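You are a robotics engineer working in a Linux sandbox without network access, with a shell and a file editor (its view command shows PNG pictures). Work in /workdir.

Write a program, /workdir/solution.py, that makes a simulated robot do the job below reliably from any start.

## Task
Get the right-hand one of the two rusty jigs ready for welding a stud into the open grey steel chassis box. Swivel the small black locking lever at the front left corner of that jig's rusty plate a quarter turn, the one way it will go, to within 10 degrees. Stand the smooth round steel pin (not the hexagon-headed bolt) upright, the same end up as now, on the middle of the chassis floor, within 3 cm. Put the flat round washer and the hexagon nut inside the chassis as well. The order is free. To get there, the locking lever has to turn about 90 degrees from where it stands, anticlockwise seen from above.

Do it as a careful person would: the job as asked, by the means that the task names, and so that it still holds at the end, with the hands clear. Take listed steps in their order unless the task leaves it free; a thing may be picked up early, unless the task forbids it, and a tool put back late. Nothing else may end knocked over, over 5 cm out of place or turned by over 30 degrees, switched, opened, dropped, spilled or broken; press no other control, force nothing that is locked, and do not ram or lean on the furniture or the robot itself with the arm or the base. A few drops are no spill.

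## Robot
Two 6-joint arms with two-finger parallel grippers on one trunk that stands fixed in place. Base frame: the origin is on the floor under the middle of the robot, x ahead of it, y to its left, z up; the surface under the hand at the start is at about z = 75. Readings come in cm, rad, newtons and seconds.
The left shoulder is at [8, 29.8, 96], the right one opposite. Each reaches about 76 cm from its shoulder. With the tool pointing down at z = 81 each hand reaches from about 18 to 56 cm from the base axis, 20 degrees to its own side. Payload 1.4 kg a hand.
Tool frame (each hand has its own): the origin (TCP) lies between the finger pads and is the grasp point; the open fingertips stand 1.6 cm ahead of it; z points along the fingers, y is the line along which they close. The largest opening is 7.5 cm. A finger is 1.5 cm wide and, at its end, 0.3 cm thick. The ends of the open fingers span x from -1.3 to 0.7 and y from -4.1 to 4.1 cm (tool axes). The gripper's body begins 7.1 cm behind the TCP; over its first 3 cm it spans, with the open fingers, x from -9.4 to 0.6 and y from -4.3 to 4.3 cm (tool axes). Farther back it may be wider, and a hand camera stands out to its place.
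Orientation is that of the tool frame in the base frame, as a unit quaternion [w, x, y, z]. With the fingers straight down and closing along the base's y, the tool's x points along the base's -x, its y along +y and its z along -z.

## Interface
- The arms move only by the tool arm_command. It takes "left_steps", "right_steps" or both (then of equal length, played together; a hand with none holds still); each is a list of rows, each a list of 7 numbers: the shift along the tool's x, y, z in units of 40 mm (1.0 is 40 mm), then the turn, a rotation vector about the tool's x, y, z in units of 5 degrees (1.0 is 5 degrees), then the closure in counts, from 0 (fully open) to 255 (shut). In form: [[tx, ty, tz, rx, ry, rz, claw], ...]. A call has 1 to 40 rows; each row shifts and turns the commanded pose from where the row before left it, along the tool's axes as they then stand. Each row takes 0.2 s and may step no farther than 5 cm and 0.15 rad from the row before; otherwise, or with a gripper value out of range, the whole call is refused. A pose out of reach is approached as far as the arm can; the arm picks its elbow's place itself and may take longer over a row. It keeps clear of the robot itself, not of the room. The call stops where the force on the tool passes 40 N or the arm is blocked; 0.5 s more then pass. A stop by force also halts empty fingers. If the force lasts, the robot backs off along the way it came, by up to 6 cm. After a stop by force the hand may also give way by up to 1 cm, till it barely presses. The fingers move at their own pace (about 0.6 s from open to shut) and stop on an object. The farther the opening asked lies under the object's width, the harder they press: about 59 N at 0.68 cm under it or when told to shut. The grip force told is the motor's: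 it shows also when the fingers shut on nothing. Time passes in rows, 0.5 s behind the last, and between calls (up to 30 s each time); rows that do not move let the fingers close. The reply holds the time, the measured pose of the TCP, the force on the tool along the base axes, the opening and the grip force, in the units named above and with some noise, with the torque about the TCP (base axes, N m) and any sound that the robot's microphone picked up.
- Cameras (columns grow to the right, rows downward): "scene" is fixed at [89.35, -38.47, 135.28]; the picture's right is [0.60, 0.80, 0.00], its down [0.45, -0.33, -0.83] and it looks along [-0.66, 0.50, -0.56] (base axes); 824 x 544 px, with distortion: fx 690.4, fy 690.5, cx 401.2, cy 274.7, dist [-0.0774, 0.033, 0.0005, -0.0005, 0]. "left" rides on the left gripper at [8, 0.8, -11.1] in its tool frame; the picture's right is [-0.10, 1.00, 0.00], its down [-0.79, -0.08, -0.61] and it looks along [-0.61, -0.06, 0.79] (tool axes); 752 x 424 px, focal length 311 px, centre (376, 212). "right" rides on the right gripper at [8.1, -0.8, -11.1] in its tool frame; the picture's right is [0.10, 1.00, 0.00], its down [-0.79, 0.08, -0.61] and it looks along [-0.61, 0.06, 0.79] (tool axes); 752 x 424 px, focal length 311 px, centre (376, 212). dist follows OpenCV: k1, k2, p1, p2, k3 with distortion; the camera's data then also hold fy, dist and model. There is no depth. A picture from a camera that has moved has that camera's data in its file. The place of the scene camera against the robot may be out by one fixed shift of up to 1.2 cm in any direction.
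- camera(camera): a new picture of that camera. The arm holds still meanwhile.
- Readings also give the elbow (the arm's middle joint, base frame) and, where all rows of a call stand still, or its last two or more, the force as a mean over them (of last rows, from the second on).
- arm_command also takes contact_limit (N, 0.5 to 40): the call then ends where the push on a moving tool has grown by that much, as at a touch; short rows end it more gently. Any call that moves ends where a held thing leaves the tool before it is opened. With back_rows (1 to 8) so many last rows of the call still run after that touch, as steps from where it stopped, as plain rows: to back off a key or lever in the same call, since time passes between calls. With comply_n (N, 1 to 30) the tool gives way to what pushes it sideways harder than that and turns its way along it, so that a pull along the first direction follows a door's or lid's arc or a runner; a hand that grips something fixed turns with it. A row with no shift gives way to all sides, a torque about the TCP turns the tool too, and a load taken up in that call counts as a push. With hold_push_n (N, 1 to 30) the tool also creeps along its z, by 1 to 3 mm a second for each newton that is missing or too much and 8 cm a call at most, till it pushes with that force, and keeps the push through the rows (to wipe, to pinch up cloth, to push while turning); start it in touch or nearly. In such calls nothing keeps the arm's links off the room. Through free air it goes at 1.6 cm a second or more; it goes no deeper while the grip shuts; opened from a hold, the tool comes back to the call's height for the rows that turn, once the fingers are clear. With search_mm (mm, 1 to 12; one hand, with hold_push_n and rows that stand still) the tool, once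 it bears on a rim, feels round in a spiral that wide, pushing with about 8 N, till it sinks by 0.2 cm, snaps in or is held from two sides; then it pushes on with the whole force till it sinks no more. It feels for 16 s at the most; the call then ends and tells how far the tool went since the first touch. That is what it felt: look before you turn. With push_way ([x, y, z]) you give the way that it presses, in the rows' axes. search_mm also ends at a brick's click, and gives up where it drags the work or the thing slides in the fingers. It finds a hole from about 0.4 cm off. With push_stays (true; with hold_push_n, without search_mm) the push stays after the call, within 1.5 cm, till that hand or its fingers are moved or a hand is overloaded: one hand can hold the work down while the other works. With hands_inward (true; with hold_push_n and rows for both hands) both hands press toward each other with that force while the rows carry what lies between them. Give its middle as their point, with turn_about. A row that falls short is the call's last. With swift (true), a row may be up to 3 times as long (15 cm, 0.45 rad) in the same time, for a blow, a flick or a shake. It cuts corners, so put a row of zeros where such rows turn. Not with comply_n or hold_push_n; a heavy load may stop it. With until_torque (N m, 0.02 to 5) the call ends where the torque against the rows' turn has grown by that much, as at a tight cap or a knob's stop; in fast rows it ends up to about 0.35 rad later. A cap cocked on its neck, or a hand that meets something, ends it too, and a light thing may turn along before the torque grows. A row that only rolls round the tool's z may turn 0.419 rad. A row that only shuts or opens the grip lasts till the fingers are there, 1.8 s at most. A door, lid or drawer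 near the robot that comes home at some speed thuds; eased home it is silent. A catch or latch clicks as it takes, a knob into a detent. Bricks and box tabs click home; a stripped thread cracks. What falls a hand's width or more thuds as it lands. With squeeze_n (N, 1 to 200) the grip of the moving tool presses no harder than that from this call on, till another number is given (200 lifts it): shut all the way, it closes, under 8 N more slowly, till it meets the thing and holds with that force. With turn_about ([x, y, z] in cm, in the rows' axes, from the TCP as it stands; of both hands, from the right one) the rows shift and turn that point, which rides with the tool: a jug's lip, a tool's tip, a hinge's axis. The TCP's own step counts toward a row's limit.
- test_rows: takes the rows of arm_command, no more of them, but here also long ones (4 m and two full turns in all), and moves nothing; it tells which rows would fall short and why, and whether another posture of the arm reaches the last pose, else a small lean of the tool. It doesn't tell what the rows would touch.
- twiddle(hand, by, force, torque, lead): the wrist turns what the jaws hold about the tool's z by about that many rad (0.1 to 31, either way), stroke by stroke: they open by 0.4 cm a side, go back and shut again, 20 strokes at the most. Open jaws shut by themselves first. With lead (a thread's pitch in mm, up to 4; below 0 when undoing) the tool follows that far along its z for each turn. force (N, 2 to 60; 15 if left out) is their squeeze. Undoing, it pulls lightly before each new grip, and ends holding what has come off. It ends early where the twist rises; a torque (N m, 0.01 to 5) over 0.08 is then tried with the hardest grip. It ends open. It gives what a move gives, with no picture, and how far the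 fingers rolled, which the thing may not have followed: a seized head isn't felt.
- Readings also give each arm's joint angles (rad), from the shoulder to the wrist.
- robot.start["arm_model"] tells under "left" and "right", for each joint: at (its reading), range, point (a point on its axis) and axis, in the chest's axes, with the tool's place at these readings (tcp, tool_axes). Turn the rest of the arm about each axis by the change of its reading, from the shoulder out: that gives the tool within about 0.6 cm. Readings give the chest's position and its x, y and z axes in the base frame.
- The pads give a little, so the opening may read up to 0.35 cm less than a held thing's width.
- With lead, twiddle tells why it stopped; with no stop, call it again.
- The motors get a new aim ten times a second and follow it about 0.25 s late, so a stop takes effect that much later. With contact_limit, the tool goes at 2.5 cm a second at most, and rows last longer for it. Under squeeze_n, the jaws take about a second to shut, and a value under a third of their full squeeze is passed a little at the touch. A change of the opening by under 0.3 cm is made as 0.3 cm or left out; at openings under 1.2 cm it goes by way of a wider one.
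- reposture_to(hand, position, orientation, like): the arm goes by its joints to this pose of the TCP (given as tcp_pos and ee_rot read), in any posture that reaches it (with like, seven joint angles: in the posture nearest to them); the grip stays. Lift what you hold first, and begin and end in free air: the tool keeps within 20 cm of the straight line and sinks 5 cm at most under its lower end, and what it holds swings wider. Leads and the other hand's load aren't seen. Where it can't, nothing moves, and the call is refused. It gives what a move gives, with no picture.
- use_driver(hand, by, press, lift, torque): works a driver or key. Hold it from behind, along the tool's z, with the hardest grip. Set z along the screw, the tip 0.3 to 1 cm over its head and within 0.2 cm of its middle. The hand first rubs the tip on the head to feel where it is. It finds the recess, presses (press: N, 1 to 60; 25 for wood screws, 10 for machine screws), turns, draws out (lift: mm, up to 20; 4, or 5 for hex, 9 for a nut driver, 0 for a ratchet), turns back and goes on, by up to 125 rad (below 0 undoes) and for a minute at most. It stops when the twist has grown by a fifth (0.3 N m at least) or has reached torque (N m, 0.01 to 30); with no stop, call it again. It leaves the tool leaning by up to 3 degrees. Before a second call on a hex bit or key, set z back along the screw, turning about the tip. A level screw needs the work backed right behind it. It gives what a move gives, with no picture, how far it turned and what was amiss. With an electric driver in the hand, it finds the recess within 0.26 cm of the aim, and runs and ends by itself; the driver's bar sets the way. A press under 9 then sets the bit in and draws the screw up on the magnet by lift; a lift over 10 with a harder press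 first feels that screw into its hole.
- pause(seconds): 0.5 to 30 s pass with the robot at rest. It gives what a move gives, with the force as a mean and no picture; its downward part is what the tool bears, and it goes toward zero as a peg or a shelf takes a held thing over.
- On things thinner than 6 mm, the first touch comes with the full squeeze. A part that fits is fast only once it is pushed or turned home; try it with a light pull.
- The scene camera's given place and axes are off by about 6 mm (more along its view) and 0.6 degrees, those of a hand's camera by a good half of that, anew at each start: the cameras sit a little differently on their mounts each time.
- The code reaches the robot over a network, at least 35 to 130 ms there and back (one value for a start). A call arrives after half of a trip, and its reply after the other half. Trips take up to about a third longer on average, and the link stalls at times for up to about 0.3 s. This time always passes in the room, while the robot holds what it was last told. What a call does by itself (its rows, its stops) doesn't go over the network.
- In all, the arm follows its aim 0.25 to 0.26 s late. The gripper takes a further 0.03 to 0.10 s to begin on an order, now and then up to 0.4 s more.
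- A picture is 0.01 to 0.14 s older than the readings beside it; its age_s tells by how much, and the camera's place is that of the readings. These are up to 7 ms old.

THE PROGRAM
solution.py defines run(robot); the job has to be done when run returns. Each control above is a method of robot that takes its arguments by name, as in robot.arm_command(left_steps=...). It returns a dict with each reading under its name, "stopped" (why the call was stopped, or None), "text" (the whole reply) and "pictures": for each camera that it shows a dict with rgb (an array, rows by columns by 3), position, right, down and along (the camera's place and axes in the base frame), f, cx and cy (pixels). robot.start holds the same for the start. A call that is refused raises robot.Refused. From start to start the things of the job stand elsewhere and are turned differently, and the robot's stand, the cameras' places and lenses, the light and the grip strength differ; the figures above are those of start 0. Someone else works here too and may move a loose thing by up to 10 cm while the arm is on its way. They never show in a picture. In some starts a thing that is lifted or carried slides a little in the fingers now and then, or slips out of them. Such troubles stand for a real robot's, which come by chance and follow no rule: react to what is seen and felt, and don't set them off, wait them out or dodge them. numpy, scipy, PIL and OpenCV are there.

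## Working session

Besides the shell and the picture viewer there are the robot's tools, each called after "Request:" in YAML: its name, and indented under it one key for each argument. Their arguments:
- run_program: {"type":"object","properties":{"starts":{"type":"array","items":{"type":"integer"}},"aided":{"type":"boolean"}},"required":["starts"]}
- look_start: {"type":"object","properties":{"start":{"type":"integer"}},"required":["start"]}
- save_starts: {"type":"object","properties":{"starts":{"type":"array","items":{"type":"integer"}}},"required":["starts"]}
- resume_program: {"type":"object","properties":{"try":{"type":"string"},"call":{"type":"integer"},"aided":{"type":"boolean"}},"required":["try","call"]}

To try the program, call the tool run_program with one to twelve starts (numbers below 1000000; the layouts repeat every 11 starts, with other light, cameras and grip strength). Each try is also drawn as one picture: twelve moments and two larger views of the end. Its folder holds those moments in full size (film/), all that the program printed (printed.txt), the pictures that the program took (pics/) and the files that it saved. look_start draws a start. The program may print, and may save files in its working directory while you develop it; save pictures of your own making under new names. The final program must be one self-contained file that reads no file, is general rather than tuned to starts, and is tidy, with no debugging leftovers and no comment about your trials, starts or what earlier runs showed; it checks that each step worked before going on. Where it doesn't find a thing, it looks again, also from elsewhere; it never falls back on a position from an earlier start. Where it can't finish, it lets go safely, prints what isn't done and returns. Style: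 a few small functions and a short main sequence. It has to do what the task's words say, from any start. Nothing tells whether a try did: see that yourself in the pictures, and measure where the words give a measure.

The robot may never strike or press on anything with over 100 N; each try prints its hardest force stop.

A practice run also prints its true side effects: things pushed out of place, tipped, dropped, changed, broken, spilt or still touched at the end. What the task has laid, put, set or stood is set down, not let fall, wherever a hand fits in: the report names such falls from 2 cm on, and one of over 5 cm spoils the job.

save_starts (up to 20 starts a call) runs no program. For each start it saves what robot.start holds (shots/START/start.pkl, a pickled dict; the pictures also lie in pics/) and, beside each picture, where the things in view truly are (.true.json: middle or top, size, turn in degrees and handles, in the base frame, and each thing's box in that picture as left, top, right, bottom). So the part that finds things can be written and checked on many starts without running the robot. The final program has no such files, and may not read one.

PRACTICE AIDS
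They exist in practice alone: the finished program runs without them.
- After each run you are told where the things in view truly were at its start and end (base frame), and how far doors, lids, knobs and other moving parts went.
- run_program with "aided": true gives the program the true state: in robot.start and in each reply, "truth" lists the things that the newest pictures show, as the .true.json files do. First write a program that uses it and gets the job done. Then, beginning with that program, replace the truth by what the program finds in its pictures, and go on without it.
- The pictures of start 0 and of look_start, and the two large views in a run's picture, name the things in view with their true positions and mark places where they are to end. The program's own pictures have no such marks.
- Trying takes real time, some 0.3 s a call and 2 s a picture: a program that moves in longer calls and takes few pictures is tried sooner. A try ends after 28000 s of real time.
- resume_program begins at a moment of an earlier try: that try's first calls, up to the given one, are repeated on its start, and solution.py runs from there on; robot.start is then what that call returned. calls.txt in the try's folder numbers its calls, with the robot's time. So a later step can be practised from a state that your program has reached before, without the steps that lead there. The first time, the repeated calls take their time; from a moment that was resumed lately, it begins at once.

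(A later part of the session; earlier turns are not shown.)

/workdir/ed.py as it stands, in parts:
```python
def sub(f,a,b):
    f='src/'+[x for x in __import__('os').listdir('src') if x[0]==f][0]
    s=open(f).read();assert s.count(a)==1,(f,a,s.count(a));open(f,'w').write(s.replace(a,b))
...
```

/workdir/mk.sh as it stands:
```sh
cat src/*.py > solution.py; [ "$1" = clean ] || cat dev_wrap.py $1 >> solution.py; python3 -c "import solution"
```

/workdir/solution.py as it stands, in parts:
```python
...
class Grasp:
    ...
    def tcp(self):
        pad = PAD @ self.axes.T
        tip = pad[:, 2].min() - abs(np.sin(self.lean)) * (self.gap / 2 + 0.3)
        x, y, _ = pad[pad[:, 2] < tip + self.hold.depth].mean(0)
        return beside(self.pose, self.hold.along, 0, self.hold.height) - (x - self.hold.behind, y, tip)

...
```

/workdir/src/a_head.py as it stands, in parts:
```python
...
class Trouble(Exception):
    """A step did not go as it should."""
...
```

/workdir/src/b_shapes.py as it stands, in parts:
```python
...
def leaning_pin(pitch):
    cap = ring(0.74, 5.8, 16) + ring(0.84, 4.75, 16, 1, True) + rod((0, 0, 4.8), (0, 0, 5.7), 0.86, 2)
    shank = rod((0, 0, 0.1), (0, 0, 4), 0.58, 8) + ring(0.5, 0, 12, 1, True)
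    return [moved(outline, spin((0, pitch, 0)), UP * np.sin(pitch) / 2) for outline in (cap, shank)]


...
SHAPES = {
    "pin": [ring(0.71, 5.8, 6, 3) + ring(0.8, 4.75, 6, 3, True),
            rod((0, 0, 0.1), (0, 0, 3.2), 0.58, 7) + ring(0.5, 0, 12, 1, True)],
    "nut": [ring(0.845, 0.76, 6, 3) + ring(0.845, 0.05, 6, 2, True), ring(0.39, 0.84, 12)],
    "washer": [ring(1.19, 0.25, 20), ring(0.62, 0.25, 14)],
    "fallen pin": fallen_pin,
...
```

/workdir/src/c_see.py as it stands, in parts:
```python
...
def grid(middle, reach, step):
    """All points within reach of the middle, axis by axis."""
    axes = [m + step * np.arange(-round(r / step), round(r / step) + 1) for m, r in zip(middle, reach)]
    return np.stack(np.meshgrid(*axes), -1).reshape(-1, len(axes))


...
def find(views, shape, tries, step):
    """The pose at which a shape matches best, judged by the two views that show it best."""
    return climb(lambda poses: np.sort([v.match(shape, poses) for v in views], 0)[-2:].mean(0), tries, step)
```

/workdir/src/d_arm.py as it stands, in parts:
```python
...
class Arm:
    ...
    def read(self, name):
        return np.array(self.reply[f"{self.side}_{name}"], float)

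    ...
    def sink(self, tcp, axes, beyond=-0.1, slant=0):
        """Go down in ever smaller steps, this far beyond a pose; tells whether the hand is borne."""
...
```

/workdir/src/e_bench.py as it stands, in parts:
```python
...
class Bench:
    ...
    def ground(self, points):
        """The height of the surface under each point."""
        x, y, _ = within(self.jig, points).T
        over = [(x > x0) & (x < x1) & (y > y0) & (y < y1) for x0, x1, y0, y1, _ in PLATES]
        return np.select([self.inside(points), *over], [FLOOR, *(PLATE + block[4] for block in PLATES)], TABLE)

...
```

```bash
cd /workdir && cat src/g_job.py dev_wrap.py; cat lg.sh; cat x5.py x7.py
```

```text
# ---- The job

def sight(bench, grasp, aloft):
    """Find a thing anew from close by. The hand may shade the streak on a lying pin, so that need not show."""
    thing, view = grasp.hold.thing, grasp.arm.look(bench.marks if aloft else None)
    reach, rise, least = (1.5, 0.3, 0.4) if aloft else (0.9, 0, 0.25)
    if thing == "fallen pin":
        rise, least = 0, 0.6
    tries = grid(grasp.pose, (reach, reach, rise, 0.3), 0.15)
    pose, match = find([view], SHAPES[thing], tries, (0.1, 0.1, rise / 3, 0.1))
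    if match > least:
        grasp.pose = pose
    elif thing != "fallen pin":
        raise Trouble(f"the {thing} is no longer where it was")


def straddle(bench, grasp):
    """Set the fingertips on the ground on both sides of a low thing."""
    arm = grasp.arm
    for slack in (1, 1.3, 2, 3):
        if not arm.sink(grasp.tcp(), grasp.axes, 1.2, grasp.slant):
            raise Trouble(f"there is no ground beside the {grasp.hold.thing}")
        grasp.pose[2] += arm.pose()[0][2] - grasp.tcp()[2]
        sight(bench, grasp, aloft=False)
        if (abs((arm.pose()[0] - grasp.tcp()) @ grasp.axes) / slack < (0.15, 0.35, 1)).all():
            return
        arm.move([grasp.above(1.5)], grasp.axes)
    raise Trouble(f"the fingers do not get round the {grasp.hold.thing}")


def holding(grasp):
    return grasp.arm.gap == 0 and abs(grasp.arm.read("opening") / grasp.hold.width - 1) < 0.2


def approach(bench, grasp):
    """Close in on a thing, finding it anew on the way down."""
    arm, (x, y, _) = grasp.arm, grasp.above(9)
    arm.tried.append(grasp)
    arm.move([(x, y, TRAVEL), (x, y, CLEAR)], grasp.axes)
    arm.look(bench.marks)
    arm.grip(grasp.gap)
    for height in (5, 2.2) if grasp.hold.height else (9, 3):
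        arm.settle(grasp.above(height), grasp.axes, 0.1 * height)
        sight(bench, grasp, aloft=True)


def pick(bench, grasp):
    arm, hold = grasp.arm, grasp.hold
    if not hold.height:
        straddle(bench, grasp)
    elif arm.sink(grasp.tcp(), grasp.axes):
        raise Trouble(f"something is in the way of the {hold.thing}")
    for squeeze in (min(hold.squeeze, 25), hold.squeeze):
        arm.grip(0, squeeze_n=squeeze)
    if not holding(grasp):
        raise Trouble(f"the fingers missed the {hold.thing}")


def lift(bench, grasp):
    """Raise the held thing, first drawing it out from under whatever overhangs it."""
    arm = grasp.arm
    aside = max(grid(0.8 * UP, (4, 4, 0), 0.5),
                key=lambda way: min(grasp.room_after(bench, way), 0.5) - 0.2 * np.linalg.norm(way[:2]))
    if aside[:2].any():
        arm.move([arm.pose()[0] + aside], grasp.axes, 1.0)
        grasp.pose[:2] += aside[:2]
    arm.rise(TRAVEL if "pin" in grasp.hold.thing else CLEAR + 1.6)


def put(grasp):
    """Set the held thing down, let go and lift the hand."""
    arm, hold, tcp = grasp.arm, grasp.hold, grasp.tcp()
    arm.move([(*tcp[:2], z) for z in np.linspace(arm.pose()[0][2], tcp[2] + 2.5, 4)], grasp.axes)
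    if not arm.sink(tcp, grasp.axes, 2):
        raise Trouble(f"there is no ground under the {hold.thing}")
    if not holding(grasp):
        raise Trouble(f"the {hold.thing} has left the hand")
    arm.play([(arm.aim + arm.read("joint angles")) / 2])
    for wider in (0.6, 2) if hold.height else (0.8,):
        arm.grip(hold.width + wider)
    arm.rise()


def carry(bench, take, goal):
    """Take a thing to its goal; where that fails, put it back."""
    arm, give = take.arm, goal(bench, take)[1]
    pick(bench, take)
    try:
        lift(bench, take)
        if goal is into_chassis:
            overlook(arm, give.pose, arm.pose()[0][2], min(give.tilt, 0.35))
            view = arm.look(bench.marks)
            if view.match([CHASSIS], bench.chassis[None]) < 0.35:
                bench.find_chassis([view], bench.chassis[:3])
                give = goal(bench, take)[1] or take
        put(give)
    finally:
        if holding(take):
            arm.rise()
            put(take)


def rake(bench, hook):
    """Set the shut fingers down behind a thing and draw it away from the plate's edge."""
    arm, ways = hook.arm, np.outer(np.arange(0.5, hook.pose[0] - bench.jig[0] + 7.5, 0.5), (-1, 0, 0))
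    while len(ways) > 4 and hook.room_after(bench, ways[-1]) < 0:
        ways = ways[:-1]
    try:
        arm.sink(hook.tcp(), hook.axes, 1.2, hook.slant)
        arm.nudge(ways)
    finally:
        arm.move([hook.above(4.5)], hook.axes)


def bring(bench, name):
    """Take a thing into the chassis, or else to where there is room for that; tells whether it is in."""
    grasp, goal = plan(bench, name)
    approach(bench, grasp)
    if goal:
        carry(bench, grasp, goal)
    else:
        rake(bench, grasp)
    return goal is into_chassis


def turn_lever(bench):
    """Reach behind the handle with the left finger and draw it round to its stop."""
    arm, axes, gap = bench.arms[0], facing(*np.radians([10, 20])), 5.0

    def tcp_at(angle):
        behind = beside(np.r_[bench.jig[:3], angle], 2.8, -0.45, 2.67)
        return behind - axes @ (0.6, gap / 2, 0.3)

    arm.move([(*tcp_at(np.pi / 2)[:2], TRAVEL), tcp_at(np.pi / 2) + UP * 7], axes)
    bench.find_lever([arm.look(bench.marks)])
    start, arm.gap = bench.lever[3] - 0.2, gap
    arm.settle(tcp_at(start) + UP * 6, axes, 0.2)
    if arm.sink(tcp_at(start), axes):
        raise Trouble("the finger does not get behind the lever")
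    for angle in np.arange(start, np.pi + 0.45, 0.1):
        arm.steer(tcp_at(angle), axes)
        if np.linalg.norm(arm.read("ft_force")) > (12 if angle > np.pi else 25):
            break
    arm.settle(tcp_at(angle - 0.5), axes, 0.3)
    return angle > np.pi - 0.2


def run(robot):
    bench, attempts, finished = Bench(robot), [], set()
    steps = undone = ("pin", "nut", "washer", "lever")
    for rounds_left in range(16, -1, -1):
        try:
            for arm in bench.arms:
                arm.withdraw()
            bench.survey(sidestep=4 * np.sin(1.4 * (16 - rounds_left)))
            undone = [step for step in steps if step not in finished & bench.done()]
            if not (undone and rounds_left):
                break
            step = min(undone, key=lambda step: attempts.count(step) // 4)
            attempts.append(step)
            if turn_lever(bench) if step == "lever" else bring(bench, step):
                finished.add(step)
        except (Trouble, robot.Refused) as trouble:
            print(trouble)
    print("Not done: " + ", ".join(undone) if undone else "The jig is ready.")


# ======== development wrapper
import pickle, time, traceback, sys
np.set_printoptions(precision=2, suppress=True, linewidth=220)
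_L=[]; _V=[]; _C={'n':0,'truth':None}
def _log(*a): _L.append('%3d '%_C['n']+' '.join(str(round(float(x),2)) if isinstance(x,(float,np.floating)) else str(x) for x in a))
def _name(shape):
    for k,v in SHAPES.items():
        if v is shape: return k
    for k in ('JIG','CHASSIS','HANDLE','FINGERS'):
        if globals()[k] is shape[0]: return k
    return 'other'
def _wrap(owner,name,after):
    f=owner[name] if isinstance(owner,dict) else getattr(owner,name)
    def g(*a,**k):
        r=f(*a,**k);after(r,*a,**k);return r
    if isinstance(owner,dict): owner[name]=g
    else: setattr(owner,name,g)
def _af(r,views,shape,tries,step,*a,**k):
    _log('find',_name(shape),r[0],r[1],np.array([v.match(shape,r[0][None])[0] for v in views]) if len(views)>1 else '')
    _V.append((_C['n'],_name(shape),shape if _name(shape)=='other' else None,r,[(getattr(v,'_n',0),v.place.copy(),v.axes.copy()) for v in views]))
_wrap(globals(),'find',_af)
_wrap(View,'__init__',lambda r,s,p:setattr(s,'_n',_C['n']))
_wrap(View,'align',lambda r,s,m,*a:_log('align',r,s.match([m],np.zeros((1,4)))[0]))
_wrap(Arm,'look',lambda r,s,*a,**k:_log('look',s.side,'tcp',s.pose()[0],'shift',s.shift,'twist',Rotation.from_matrix(s.twist).as_rotvec(degrees=True)))
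_wrap(Arm,'steer',lambda r,s,tcp,axes,*a,**k:_log('  steer',np.array(tcp),'off',s.pose()[0]-tcp,Rotation.from_matrix(s.pose()[1]@axes.T).as_rotvec(degrees=True).round(1),'F',s.read('ft_force')))
_wrap(Arm,'sink',lambda r,s,*a,**k:_log('sink',r))
_wrap(Arm,'grip',lambda r,s,g,**k:_log('grip',float(g),'->',s.read('opening'),s.read('finger_force'),s.pose()[0]))
def _show(g,b): return '%s %s a%.1f b%.1f at %s yaw%.0f turn%.0f tilt%.0f lean%.1f room%.1f'%(g.arm.side,g.hold.thing,g.hold.along,g.hold.behind,g.pose-b.jig,np.angle(np.exp(1j*(g.pose[3]+g.turn)),1),np.degrees(g.turn),np.degrees(g.tilt),g.lean,g.room(b,g.hand_points()))
_wrap(globals(),'plan',lambda r,b,*a,**k:_log('PLAN',_show(r[0],b),'cost %.1f'%r[0].cost(b),'->',r[1] and _show(r[1](b,r[0])[1],b)))
_J=[]
_pl=Arm.play
def _play(s,path,*a,**k):
    a0,q0=s.aim,s.read('joint angles');r=_pl(s,path,*a,**k);_J.append((_C['n'],s.side,a0,q0,s.aim,s.read('joint angles'),s.read('ft_force')))
    if sys._getframe(1).f_code.co_name=='sink': _log('  press',s.pose()[0],s.read('ft_force'))
    return r
Arm.play=_play
def truthposes(truth):
    T={t['name']:t for t in truth[::-1] if t.get('centre',[0,0])[1]>-60};o={}
    if 'locking lever' in T: p=T['locking lever']['pivot'];o['jig']=np.array([p[0],p[1],80,0.])
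    for n,k in (('steel chassis','chassis'),('stop pin','pin'),('nut','nut'),('washer','washer'),('bolt','bolt')):
        if n in T:
            t=T[n];c=t['centre'];o[k]=np.array([c[0],c[1],t['foot_top_z'][0],np.radians(t.get('yaw',0)+(90 if k=='chassis' else 0))])
    return o
_run=run
class _Robot:
    def __init__(s,r): s.r=r;s.start=r.start;s.Refused=r.Refused
    def __getattr__(s,k):
        def g(**a):
            _C['n']+=1;r=getattr(s.r,k)(**a)
            if r.get('stopped'): _log('STOPPED',r['stopped'])
            for l in r['text'].split('\n'):
                if 'sound' in l or 'heard' in l or 'reach' in l or 'short' in l: _log('TEXT',l)
            if k=='camera' and r.get('truth'):
                T={t['name']:t for t in r['truth'][::-1]}
                for n in('stop pin','nut','washer','locking lever','steel chassis','bolt'):
                    if n in T:
                        t=T[n];d=str({q:t[q] for q in t if q in('centre','yaw','now','foot_top_z','tilt','up','size')})
                        if _C.get(n)!=d and t.get('centre',[0,0])[1]>-60: _C[n]=d;_log('TRUTH',n,d)
            return r
        return g
def run(robot):
    global print
    import builtins;_p=builtins.print
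    def print(*a): _log('PRINT',*a);_p(*a)
    t=time.time()
    try: _run(_Robot(robot))
    except Exception: print(traceback.format_exc())
    _log('real',time.time()-t)
    open('log.txt','w').write('\n'.join(_L)+'\n');pickle.dump((_V,_J),open('finds.pkl','wb'))
grep -vE "find (JIG|CHASSIS|HANDLE|FINGERS)| align " $1/log.txt | awk '/PLAN/{p=1} /grip 7.5/{p=0} p||/TRUTH|PRINT|TEXT/{print} /PRINT/{p=0}' | grep -vE "${2:-steer}" | cut -c1-220

def _run(robot):
    b=Bench(robot)
    for i in range(6):
        try:
            for a in b.arms: a.withdraw()
            b.survey(4*np.sin(1.4*(i+1)))
            if 'pin' in b.done(): break
            bring(b,'pin')
        except Trouble as t: print(t)

def _run(robot):
    b=Bench(robot);rng=np.random.default_rng(int(abs(robot.start['pictures']['scene']['position'][0])*1000)+SEED)
    for a in b.arms: a.withdraw()
    b.survey(0)
    g,goal=plan(b,'pin');approach(b,g);pick(b,g);a=g.arm
    if rng.random()<INSIDE:
        lift(b,g);g=goal(b,g)[1];t=g.tcp()
        a.move([(*t[:2], z) for z in np.linspace(a.pose()[0][2], t[2] + 4, 4)], g.axes)
    w=rng.uniform(0,6.28)
    a.move([g.tcp()+UP*3.5],g.axes)
    a.move([g.tcp()+UP*4],spin(0.1*np.array([np.cos(w),np.sin(w),0]))@g.axes)
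    a.grip(3)
    for i in range(6):
        try:
            for a in b.arms: a.withdraw()
            b.survey(4*np.sin(1.4*(i+1)))
            if i and 'pin' in b.done() or i==5: break
            bring(b,'pin')
        except Trouble as t: print(t)
SEED,INSIDE=0,0.3
```

```bash
cd /workdir && cat ed.py && python3 - <<'E'
from ed import *
sub('g','''    if thing == "fallen pin":
        rise, least = 0, 0.6
    tries = grid(grasp.pose, (reach, reach, rise, 0.3), 0.15)
    pose, match = find([view], SHAPES[thing], tries, (0.1, 0.1, rise / 3, 0.1))
''','''    rise, least = {"fallen pin": (0, 0.6), "leaning pin": (rise, 0.3)}.get(thing, (rise, least))
    shape = leaning_pin(grasp.hold.pitch) if grasp.hold.pitch else SHAPES[thing]
    pose, match = find([view], shape, grid(grasp.pose, (reach, reach, rise, 0.3), 0.15), (0.1, 0.1, rise / 3, 0.1))
''')
sub('g','''    elif arm.sink(grasp.tcp(), grasp.axes):
''','''    elif arm.sink(grasp.tcp(), grasp.axes, slant=grasp.slant):
''')
s=open('dev_wrap.py').read()
s=s.replace("""    for k in ('JIG',""","""    if callable(shape): return shape.__name__
    for k in ('JIG',""")
open('dev_wrap.py','w').write(s)
E
sh mk.sh; cat t23.py; cat t27.py; cat H.py
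```

```text
def sub(f,a,b):
    f='src/'+[x for x in __import__('os').listdir('src') if x[0]==f][0]
    s=open(f).read();assert s.count(a)==1,(f,a,s.count(a));open(f,'w').write(s.replace(a,b))
def between(f,a,z,b):
    f='src/'+[x for x in __import__('os').listdir('src') if x[0]==f][0]
    s=open(f).read();i=s.index(a);j=s.index(z,i);open(f,'w').write(s[:i]+b+s[j:])
from H import *
import H,t16
rng=np.random.default_rng(1)
import json
class R: pass
def setup(n):
    st=pickle.load(open(f'shots/{n}/start.pkl','rb'));r=R();r.start=st;r.camera=lambda camera:st
    tr=[]
    for f in glob.glob(f'shots/{n}/pics/*.true.json'):
        d=json.load(open(f));tr+=d if isinstance(d,list) else d['things']
    tr=[t for t in tr if t.get('centre',[0,0])[1]>-60]
    T=truthposes(tr)
    b=Bench(r);arms=b.arms;b.jig=T['jig'];b.chassis=T['chassis'];b.lever=b.jig+(0,0,0,np.pi/2);b.things={k:T[k] for k in BULK if k in T}
    if n==9: b.things.setdefault('pin',np.array([20.3,0,75,0]))
    return arms,b,T
def show(c,g,b): return 'none' if g is None else '%s c%.1f at(%.0f,%.0f) yaw%.0f t%.0f room%.1f'%(g.arm.side[0],c,*(g.pose-b.jig)[:2],np.angle(np.exp(1j*(g.pose[3]+g.turn)),1),np.degrees(g.tilt),g.room(b,g.hand_points()))
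if __name__=='__main__':
  for n in (0,1,2,3,4,6,7,8,9,10):
    arms,b,T=setup(n)
    for name in ('pin','nut','washer'):
        if name not in b.things: continue
        t0=time.time();t,goal=plan(b,name);c,g=into_chassis(b,t) if goal else (0,None)
        print(n,name,show(t.cost(b),t,b),'->',show(c,g,b),'%.0fs'%(time.time()-t0))
        if g: b.things[name]=g.pose
from t23 import *
def sh(g,b): return 'none' if g is None else '%s a%.1f at %s yaw%.0f turn%.0f tilt%.0f lean%.1f room%.1f c%.1f'%(g.arm.side,g.hold.along,g.pose-b.jig,np.angle(np.exp(1j*(g.pose[3]+g.turn)),1),np.degrees(g.turn),np.degrees(g.tilt),g.lean,g.room(b,g.hand_points()),g.cost(b))
if __name__=='__main__':
    arms,b,T=setup(10);b.things.pop('pin');b.things['fallen pin']=b.jig+(-2.7,-2.3,-5,0.63)
    t0=time.time()
    ways = [*carries(b, into_chassis, [BY_CAP], [0], BACKHAND + np.radians([-5, 0, 5])),
                *carries(b, into_the_open, BY_SHANK, LENGTHWISE, TILTS[::2], (-0.4, -0.2, 0, 0.2, 0.4))]
    print(time.time()-t0)
    for c,t,g in ways: print('%.1f'%c,sh(t,b),'->',sh(g(b,t)[1],b))
    spots = [b.jig + (-7, y, TABLE - PLATE, way * np.pi / 2) for y in range(-30, 24, 3) for way in (1, -1)]
    for later, again in ranked(b, b.arms, [BY_CAP], spots, [0], [BACKHAND]): print('%.1f'%later,sh(again,b),'->',sh(into_chassis(b,again)[1],b))
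import glob,pickle,time,sys
exec(''.join(open(f).read()+'\n' for f in sorted(glob.glob('/workdir/src/*.py'))))
np.set_printoptions(precision=2,suppress=True,linewidth=200)
def truthposes(truth):
    T={t['name']:t for t in truth[::-1]};o={}
    if 'locking lever' in T: p=T['locking lever']['pivot'];o['jig']=np.array([p[0],p[1],80,0.])
    for n,k in (('steel chassis','chassis'),('stop pin','pin'),('nut','nut'),('washer','washer'),('bolt','bolt')):
        if n in T:
            t=T[n];c=t['centre'];o[k]=np.array([c[0],c[1],t['foot_top_z'][0],np.radians(t.get('yaw',0)+(90 if k=='chassis' else 0))])
    return o
def full(view,items):
    im=view.rgb[...,::-1].copy()
    for model,pose in items:
        u,d,vis=view.trace(model,np.array([pose]))
        for p in u[0][vis[0]]:
            if abs(p)<2000: cv2.circle(im,(int(p.real*16),int(p.imag*16)),14,(0,0,255),-1,16,4)
    return im
def crop(view,model,pose,S=200,pad=1.4):
    u,d,vis=view.trace(model,np.array([pose]));u=u[0][vis[0]];u=np.c_[u.real,u.imag];c=(u.min(0)+u.max(0))/2;s=int(min(np.ptp(u,axis=0).max()*pad+8,400))
    c=np.clip(c,0,900)
    im=cv2.resize(cv2.getRectSubPix(view.rgb[...,::-1].copy(),(s,s),tuple(map(float,c))),(S,S),interpolation=cv2.INTER_CUBIC)
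    for p in (u-c)*S/s+(S-1)/2:
        if abs(p).max()<2000: cv2.circle(im,tuple((p*16).astype(int)),12,(0,0,255),-1,16,4)
    return im
def sheet(ims,cols,out,scale=1):
    h=max(i.shape[0] for i in ims);w=max(i.shape[1] for i in ims)
    M=np.zeros(((len(ims)+cols-1)//cols*h,cols*w,3),np.uint8)
    for k,i in enumerate(ims): M[k//cols*h:k//cols*h+i.shape[0],k%cols*w:k%cols*w+i.shape[1]]=i
    cv2.imwrite(out,cv2.resize(M,None,fx=scale,fy=scale,interpolation=cv2.INTER_AREA))
def picmap(d):
    calls=[int(l.split()[0]) for l in open(d+'/calls.txt') if l.strip().endswith('camera')]
    fs=sorted((f for f in glob.glob(d+'/pics/*.png') if not f.split('/')[-1].startswith('000')),key=lambda f:int(f.split('/')[-1].split('_')[0]))
    off=int(open(d+'/calls.txt').readlines()[-1].split()[0])-int(open(d+'/log.txt').readlines()[-1].split()[0])
    n=min(len(calls),len(fs))
    return dict(zip([c-off for c in calls[-n:]],fs[-n:]))
import json
def loadpic(f):
    c=json.load(open(f[:-4]+'.json'));c['rgb']=cv2.imread(f)[...,::-1].copy();return c
def surveys(d,limit=99):
    V,J=pickle.load(open(d+'/finds.pkl','rb'));M=picmap(d);k=0
    for n,name,_,r,vs in V:
        if name=='CHASSIS': ch=r[0]
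        if name=='HANDLE' and len(vs)>1:
            views=[]
            for c,pl,ax in vs:
                v=View(loadpic(M[c]));v.axes=ax;v.level(0.0,'scene' not in M[c]);v.place,v.axes=pl,ax;views.append(v)
            b=Bench.__new__(Bench);b.jig=r[0]*(1,1,1,0);b.chassis=ch;b.lever=r[0]
            yield n,b,views
            k+=1
            if k>=limit: return
```

```bash
cd /workdir && python3 - <<'E'
from ed import *
sub('g','''        grasp.pose[2] += arm.pose()[0][2] - grasp.tcp()[2]
''','''        grasp.pose[2] += arm.pose()[0][2] - grasp.tcp()[2]
        if "pin" in grasp.hold.thing and grasp.pose[2] > bench.ground(grasp.pose[:3]) + 0.45:
            raise Trouble("the hand does not get down to the pin")
''')
E
sh mk.sh; time python3 t23.py
```

```text
0 pin l c1.5 at(-6,-3) yaw-57 t20 room1.1 -> l c1.4 at(15,-14) yaw-35 t20 room3.4 6s
0 nut l c1.0 at(-8,9) yaw-67 t15 room1.9 -> l c1.5 at(12,-7) yaw0 t15 room1.8 4s
0 washer l c1.1 at(-6,23) yaw-90 t0 room2.0 -> l c2.2 at(12,-3) yaw0 t9 room0.7 6s
1 pin r c2.9 at(-4,-11) yaw86 t10 room0.6 -> r c1.2 at(15,-14) yaw30 t10 room2.7 5s
1 nut r c0.9 at(-9,-20) yaw65 t5 room1.7 -> r c1.3 at(12,-21) yaw0 t9 room1.5 3s
1 washer l c1.2 at(-1,20) yaw87 t5 room2.1 -> l c1.6 at(12,-7) yaw-5 t9 room1.4 6s
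2 pin r c1.4 at(-6,-21) yaw58 t15 room1.1 -> r c1.3 at(15,-14) yaw35 t15 room3.1 6s
2 nut r c1.2 at(-7,-15) yaw87 t15 room1.8 -> r c1.4 at(12,-21) yaw0 t15 room1.8 3s
2 washer l c2.0 at(4,19) yaw88 t0 room0.7 -> l c1.5 at(12,-7) yaw-5 t9 room1.4 2s
3 pin r c2.2 at(-3,-12) yaw-0 t10 room0.7 -> r c1.2 at(15,-14) yaw30 t10 room2.7 5s
3 nut r c1.3 at(-7,3) yaw94 t-5 room1.9 -> r c1.3 at(12,-21) yaw0 t9 room1.5 2s
3 washer l c0.7 at(-8,16) yaw-32 t-5 room2.0 -> l c1.6 at(12,-7) yaw-5 t9 room1.4 3s
4 pin r c2.1 at(-3,-24) yaw12 t10 room0.6 -> r c1.2 at(15,-14) yaw30 t10 room2.7 5s
4 nut r c1.2 at(-10,7) yaw62 t0 room2.1 -> r c1.3 at(12,-21) yaw0 t9 room1.5 2s
4 washer l c1.3 at(-5,12) yaw-10 t5 room0.9 -> l c1.6 at(12,-7) yaw-5 t9 room1.4 3s
6 pin l c1.2 at(-7,2) yaw-80 t20 room2.2 -> l c1.4 at(15,-14) yaw-35 t20 room3.4 7s
6 nut l c1.1 at(-8,8) yaw53 t5 room1.9 -> l c1.5 at(12,-7) yaw0 t9 room1.5 4s
6 washer l c0.8 at(-9,16) yaw14 t-10 room1.9 -> l c2.2 at(12,-3) yaw0 t9 room0.7 5s
7 pin r c3.2 at(-2,-19) yaw-0 t20 room0.5 -> r c1.4 at(18,-12) yaw30 t20 room3.8 7s
7 nut r c2.3 at(-5,-2) yaw142 t-5 room0.9 -> r c1.4 at(18,-20) yaw20 t9 room1.4 2s
7 washer l c0.7 at(-8,18) yaw-55 t0 room2.2 -> l c1.7 at(14,-6) yaw20 t9 room1.4 4s
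8 pin l c1.3 at(-5,7) yaw-38 t20 room1.2 -> l c1.4 at(15,-14) yaw-35 t20 room3.4 5s
8 nut l c0.8 at(-9,12) yaw-98 t0 room3.6 -> l c1.5 at(12,-7) yaw0 t9 room1.5 3s
8 washer l c0.8 at(3,21) yaw5 t0 room1.6 -> l c2.2 at(12,-3) yaw0 t9 room0.7 6s
9 pin r c0.9 at(-10,-16) yaw34 t-10 room1.6 -> r c1.4 at(15,-14) yaw85 t-10 room2.4 4s
9 nut r c3.2 at(-5,10) yaw92 t0 room0.4 -> r c1.2 at(12,-21) yaw0 t9 room1.5 2s
9 washer l c0.6 at(3,23) yaw-10 t0 room2.2 -> l c1.6 at(12,-7) yaw-5 t9 room1.4 4s
10 pin r c1.3 at(-5,-4) yaw107 t5 room1.4 -> r c1.0 at(15,-14) yaw30 t5 room2.3 3s
10 nut r c1.2 at(-7,8) yaw71 t0 room1.3 -> r c1.3 at(12,-21) yaw0 t9 room1.5 3s
10 washer l c0.8 at(-5,22) yaw-67 t0 room2.1 -> l c1.5 at(12,-7) yaw-5 t9 room1.4 3s
real	2m5.109s
user	2m4.930s
sys	0m0.388s
```

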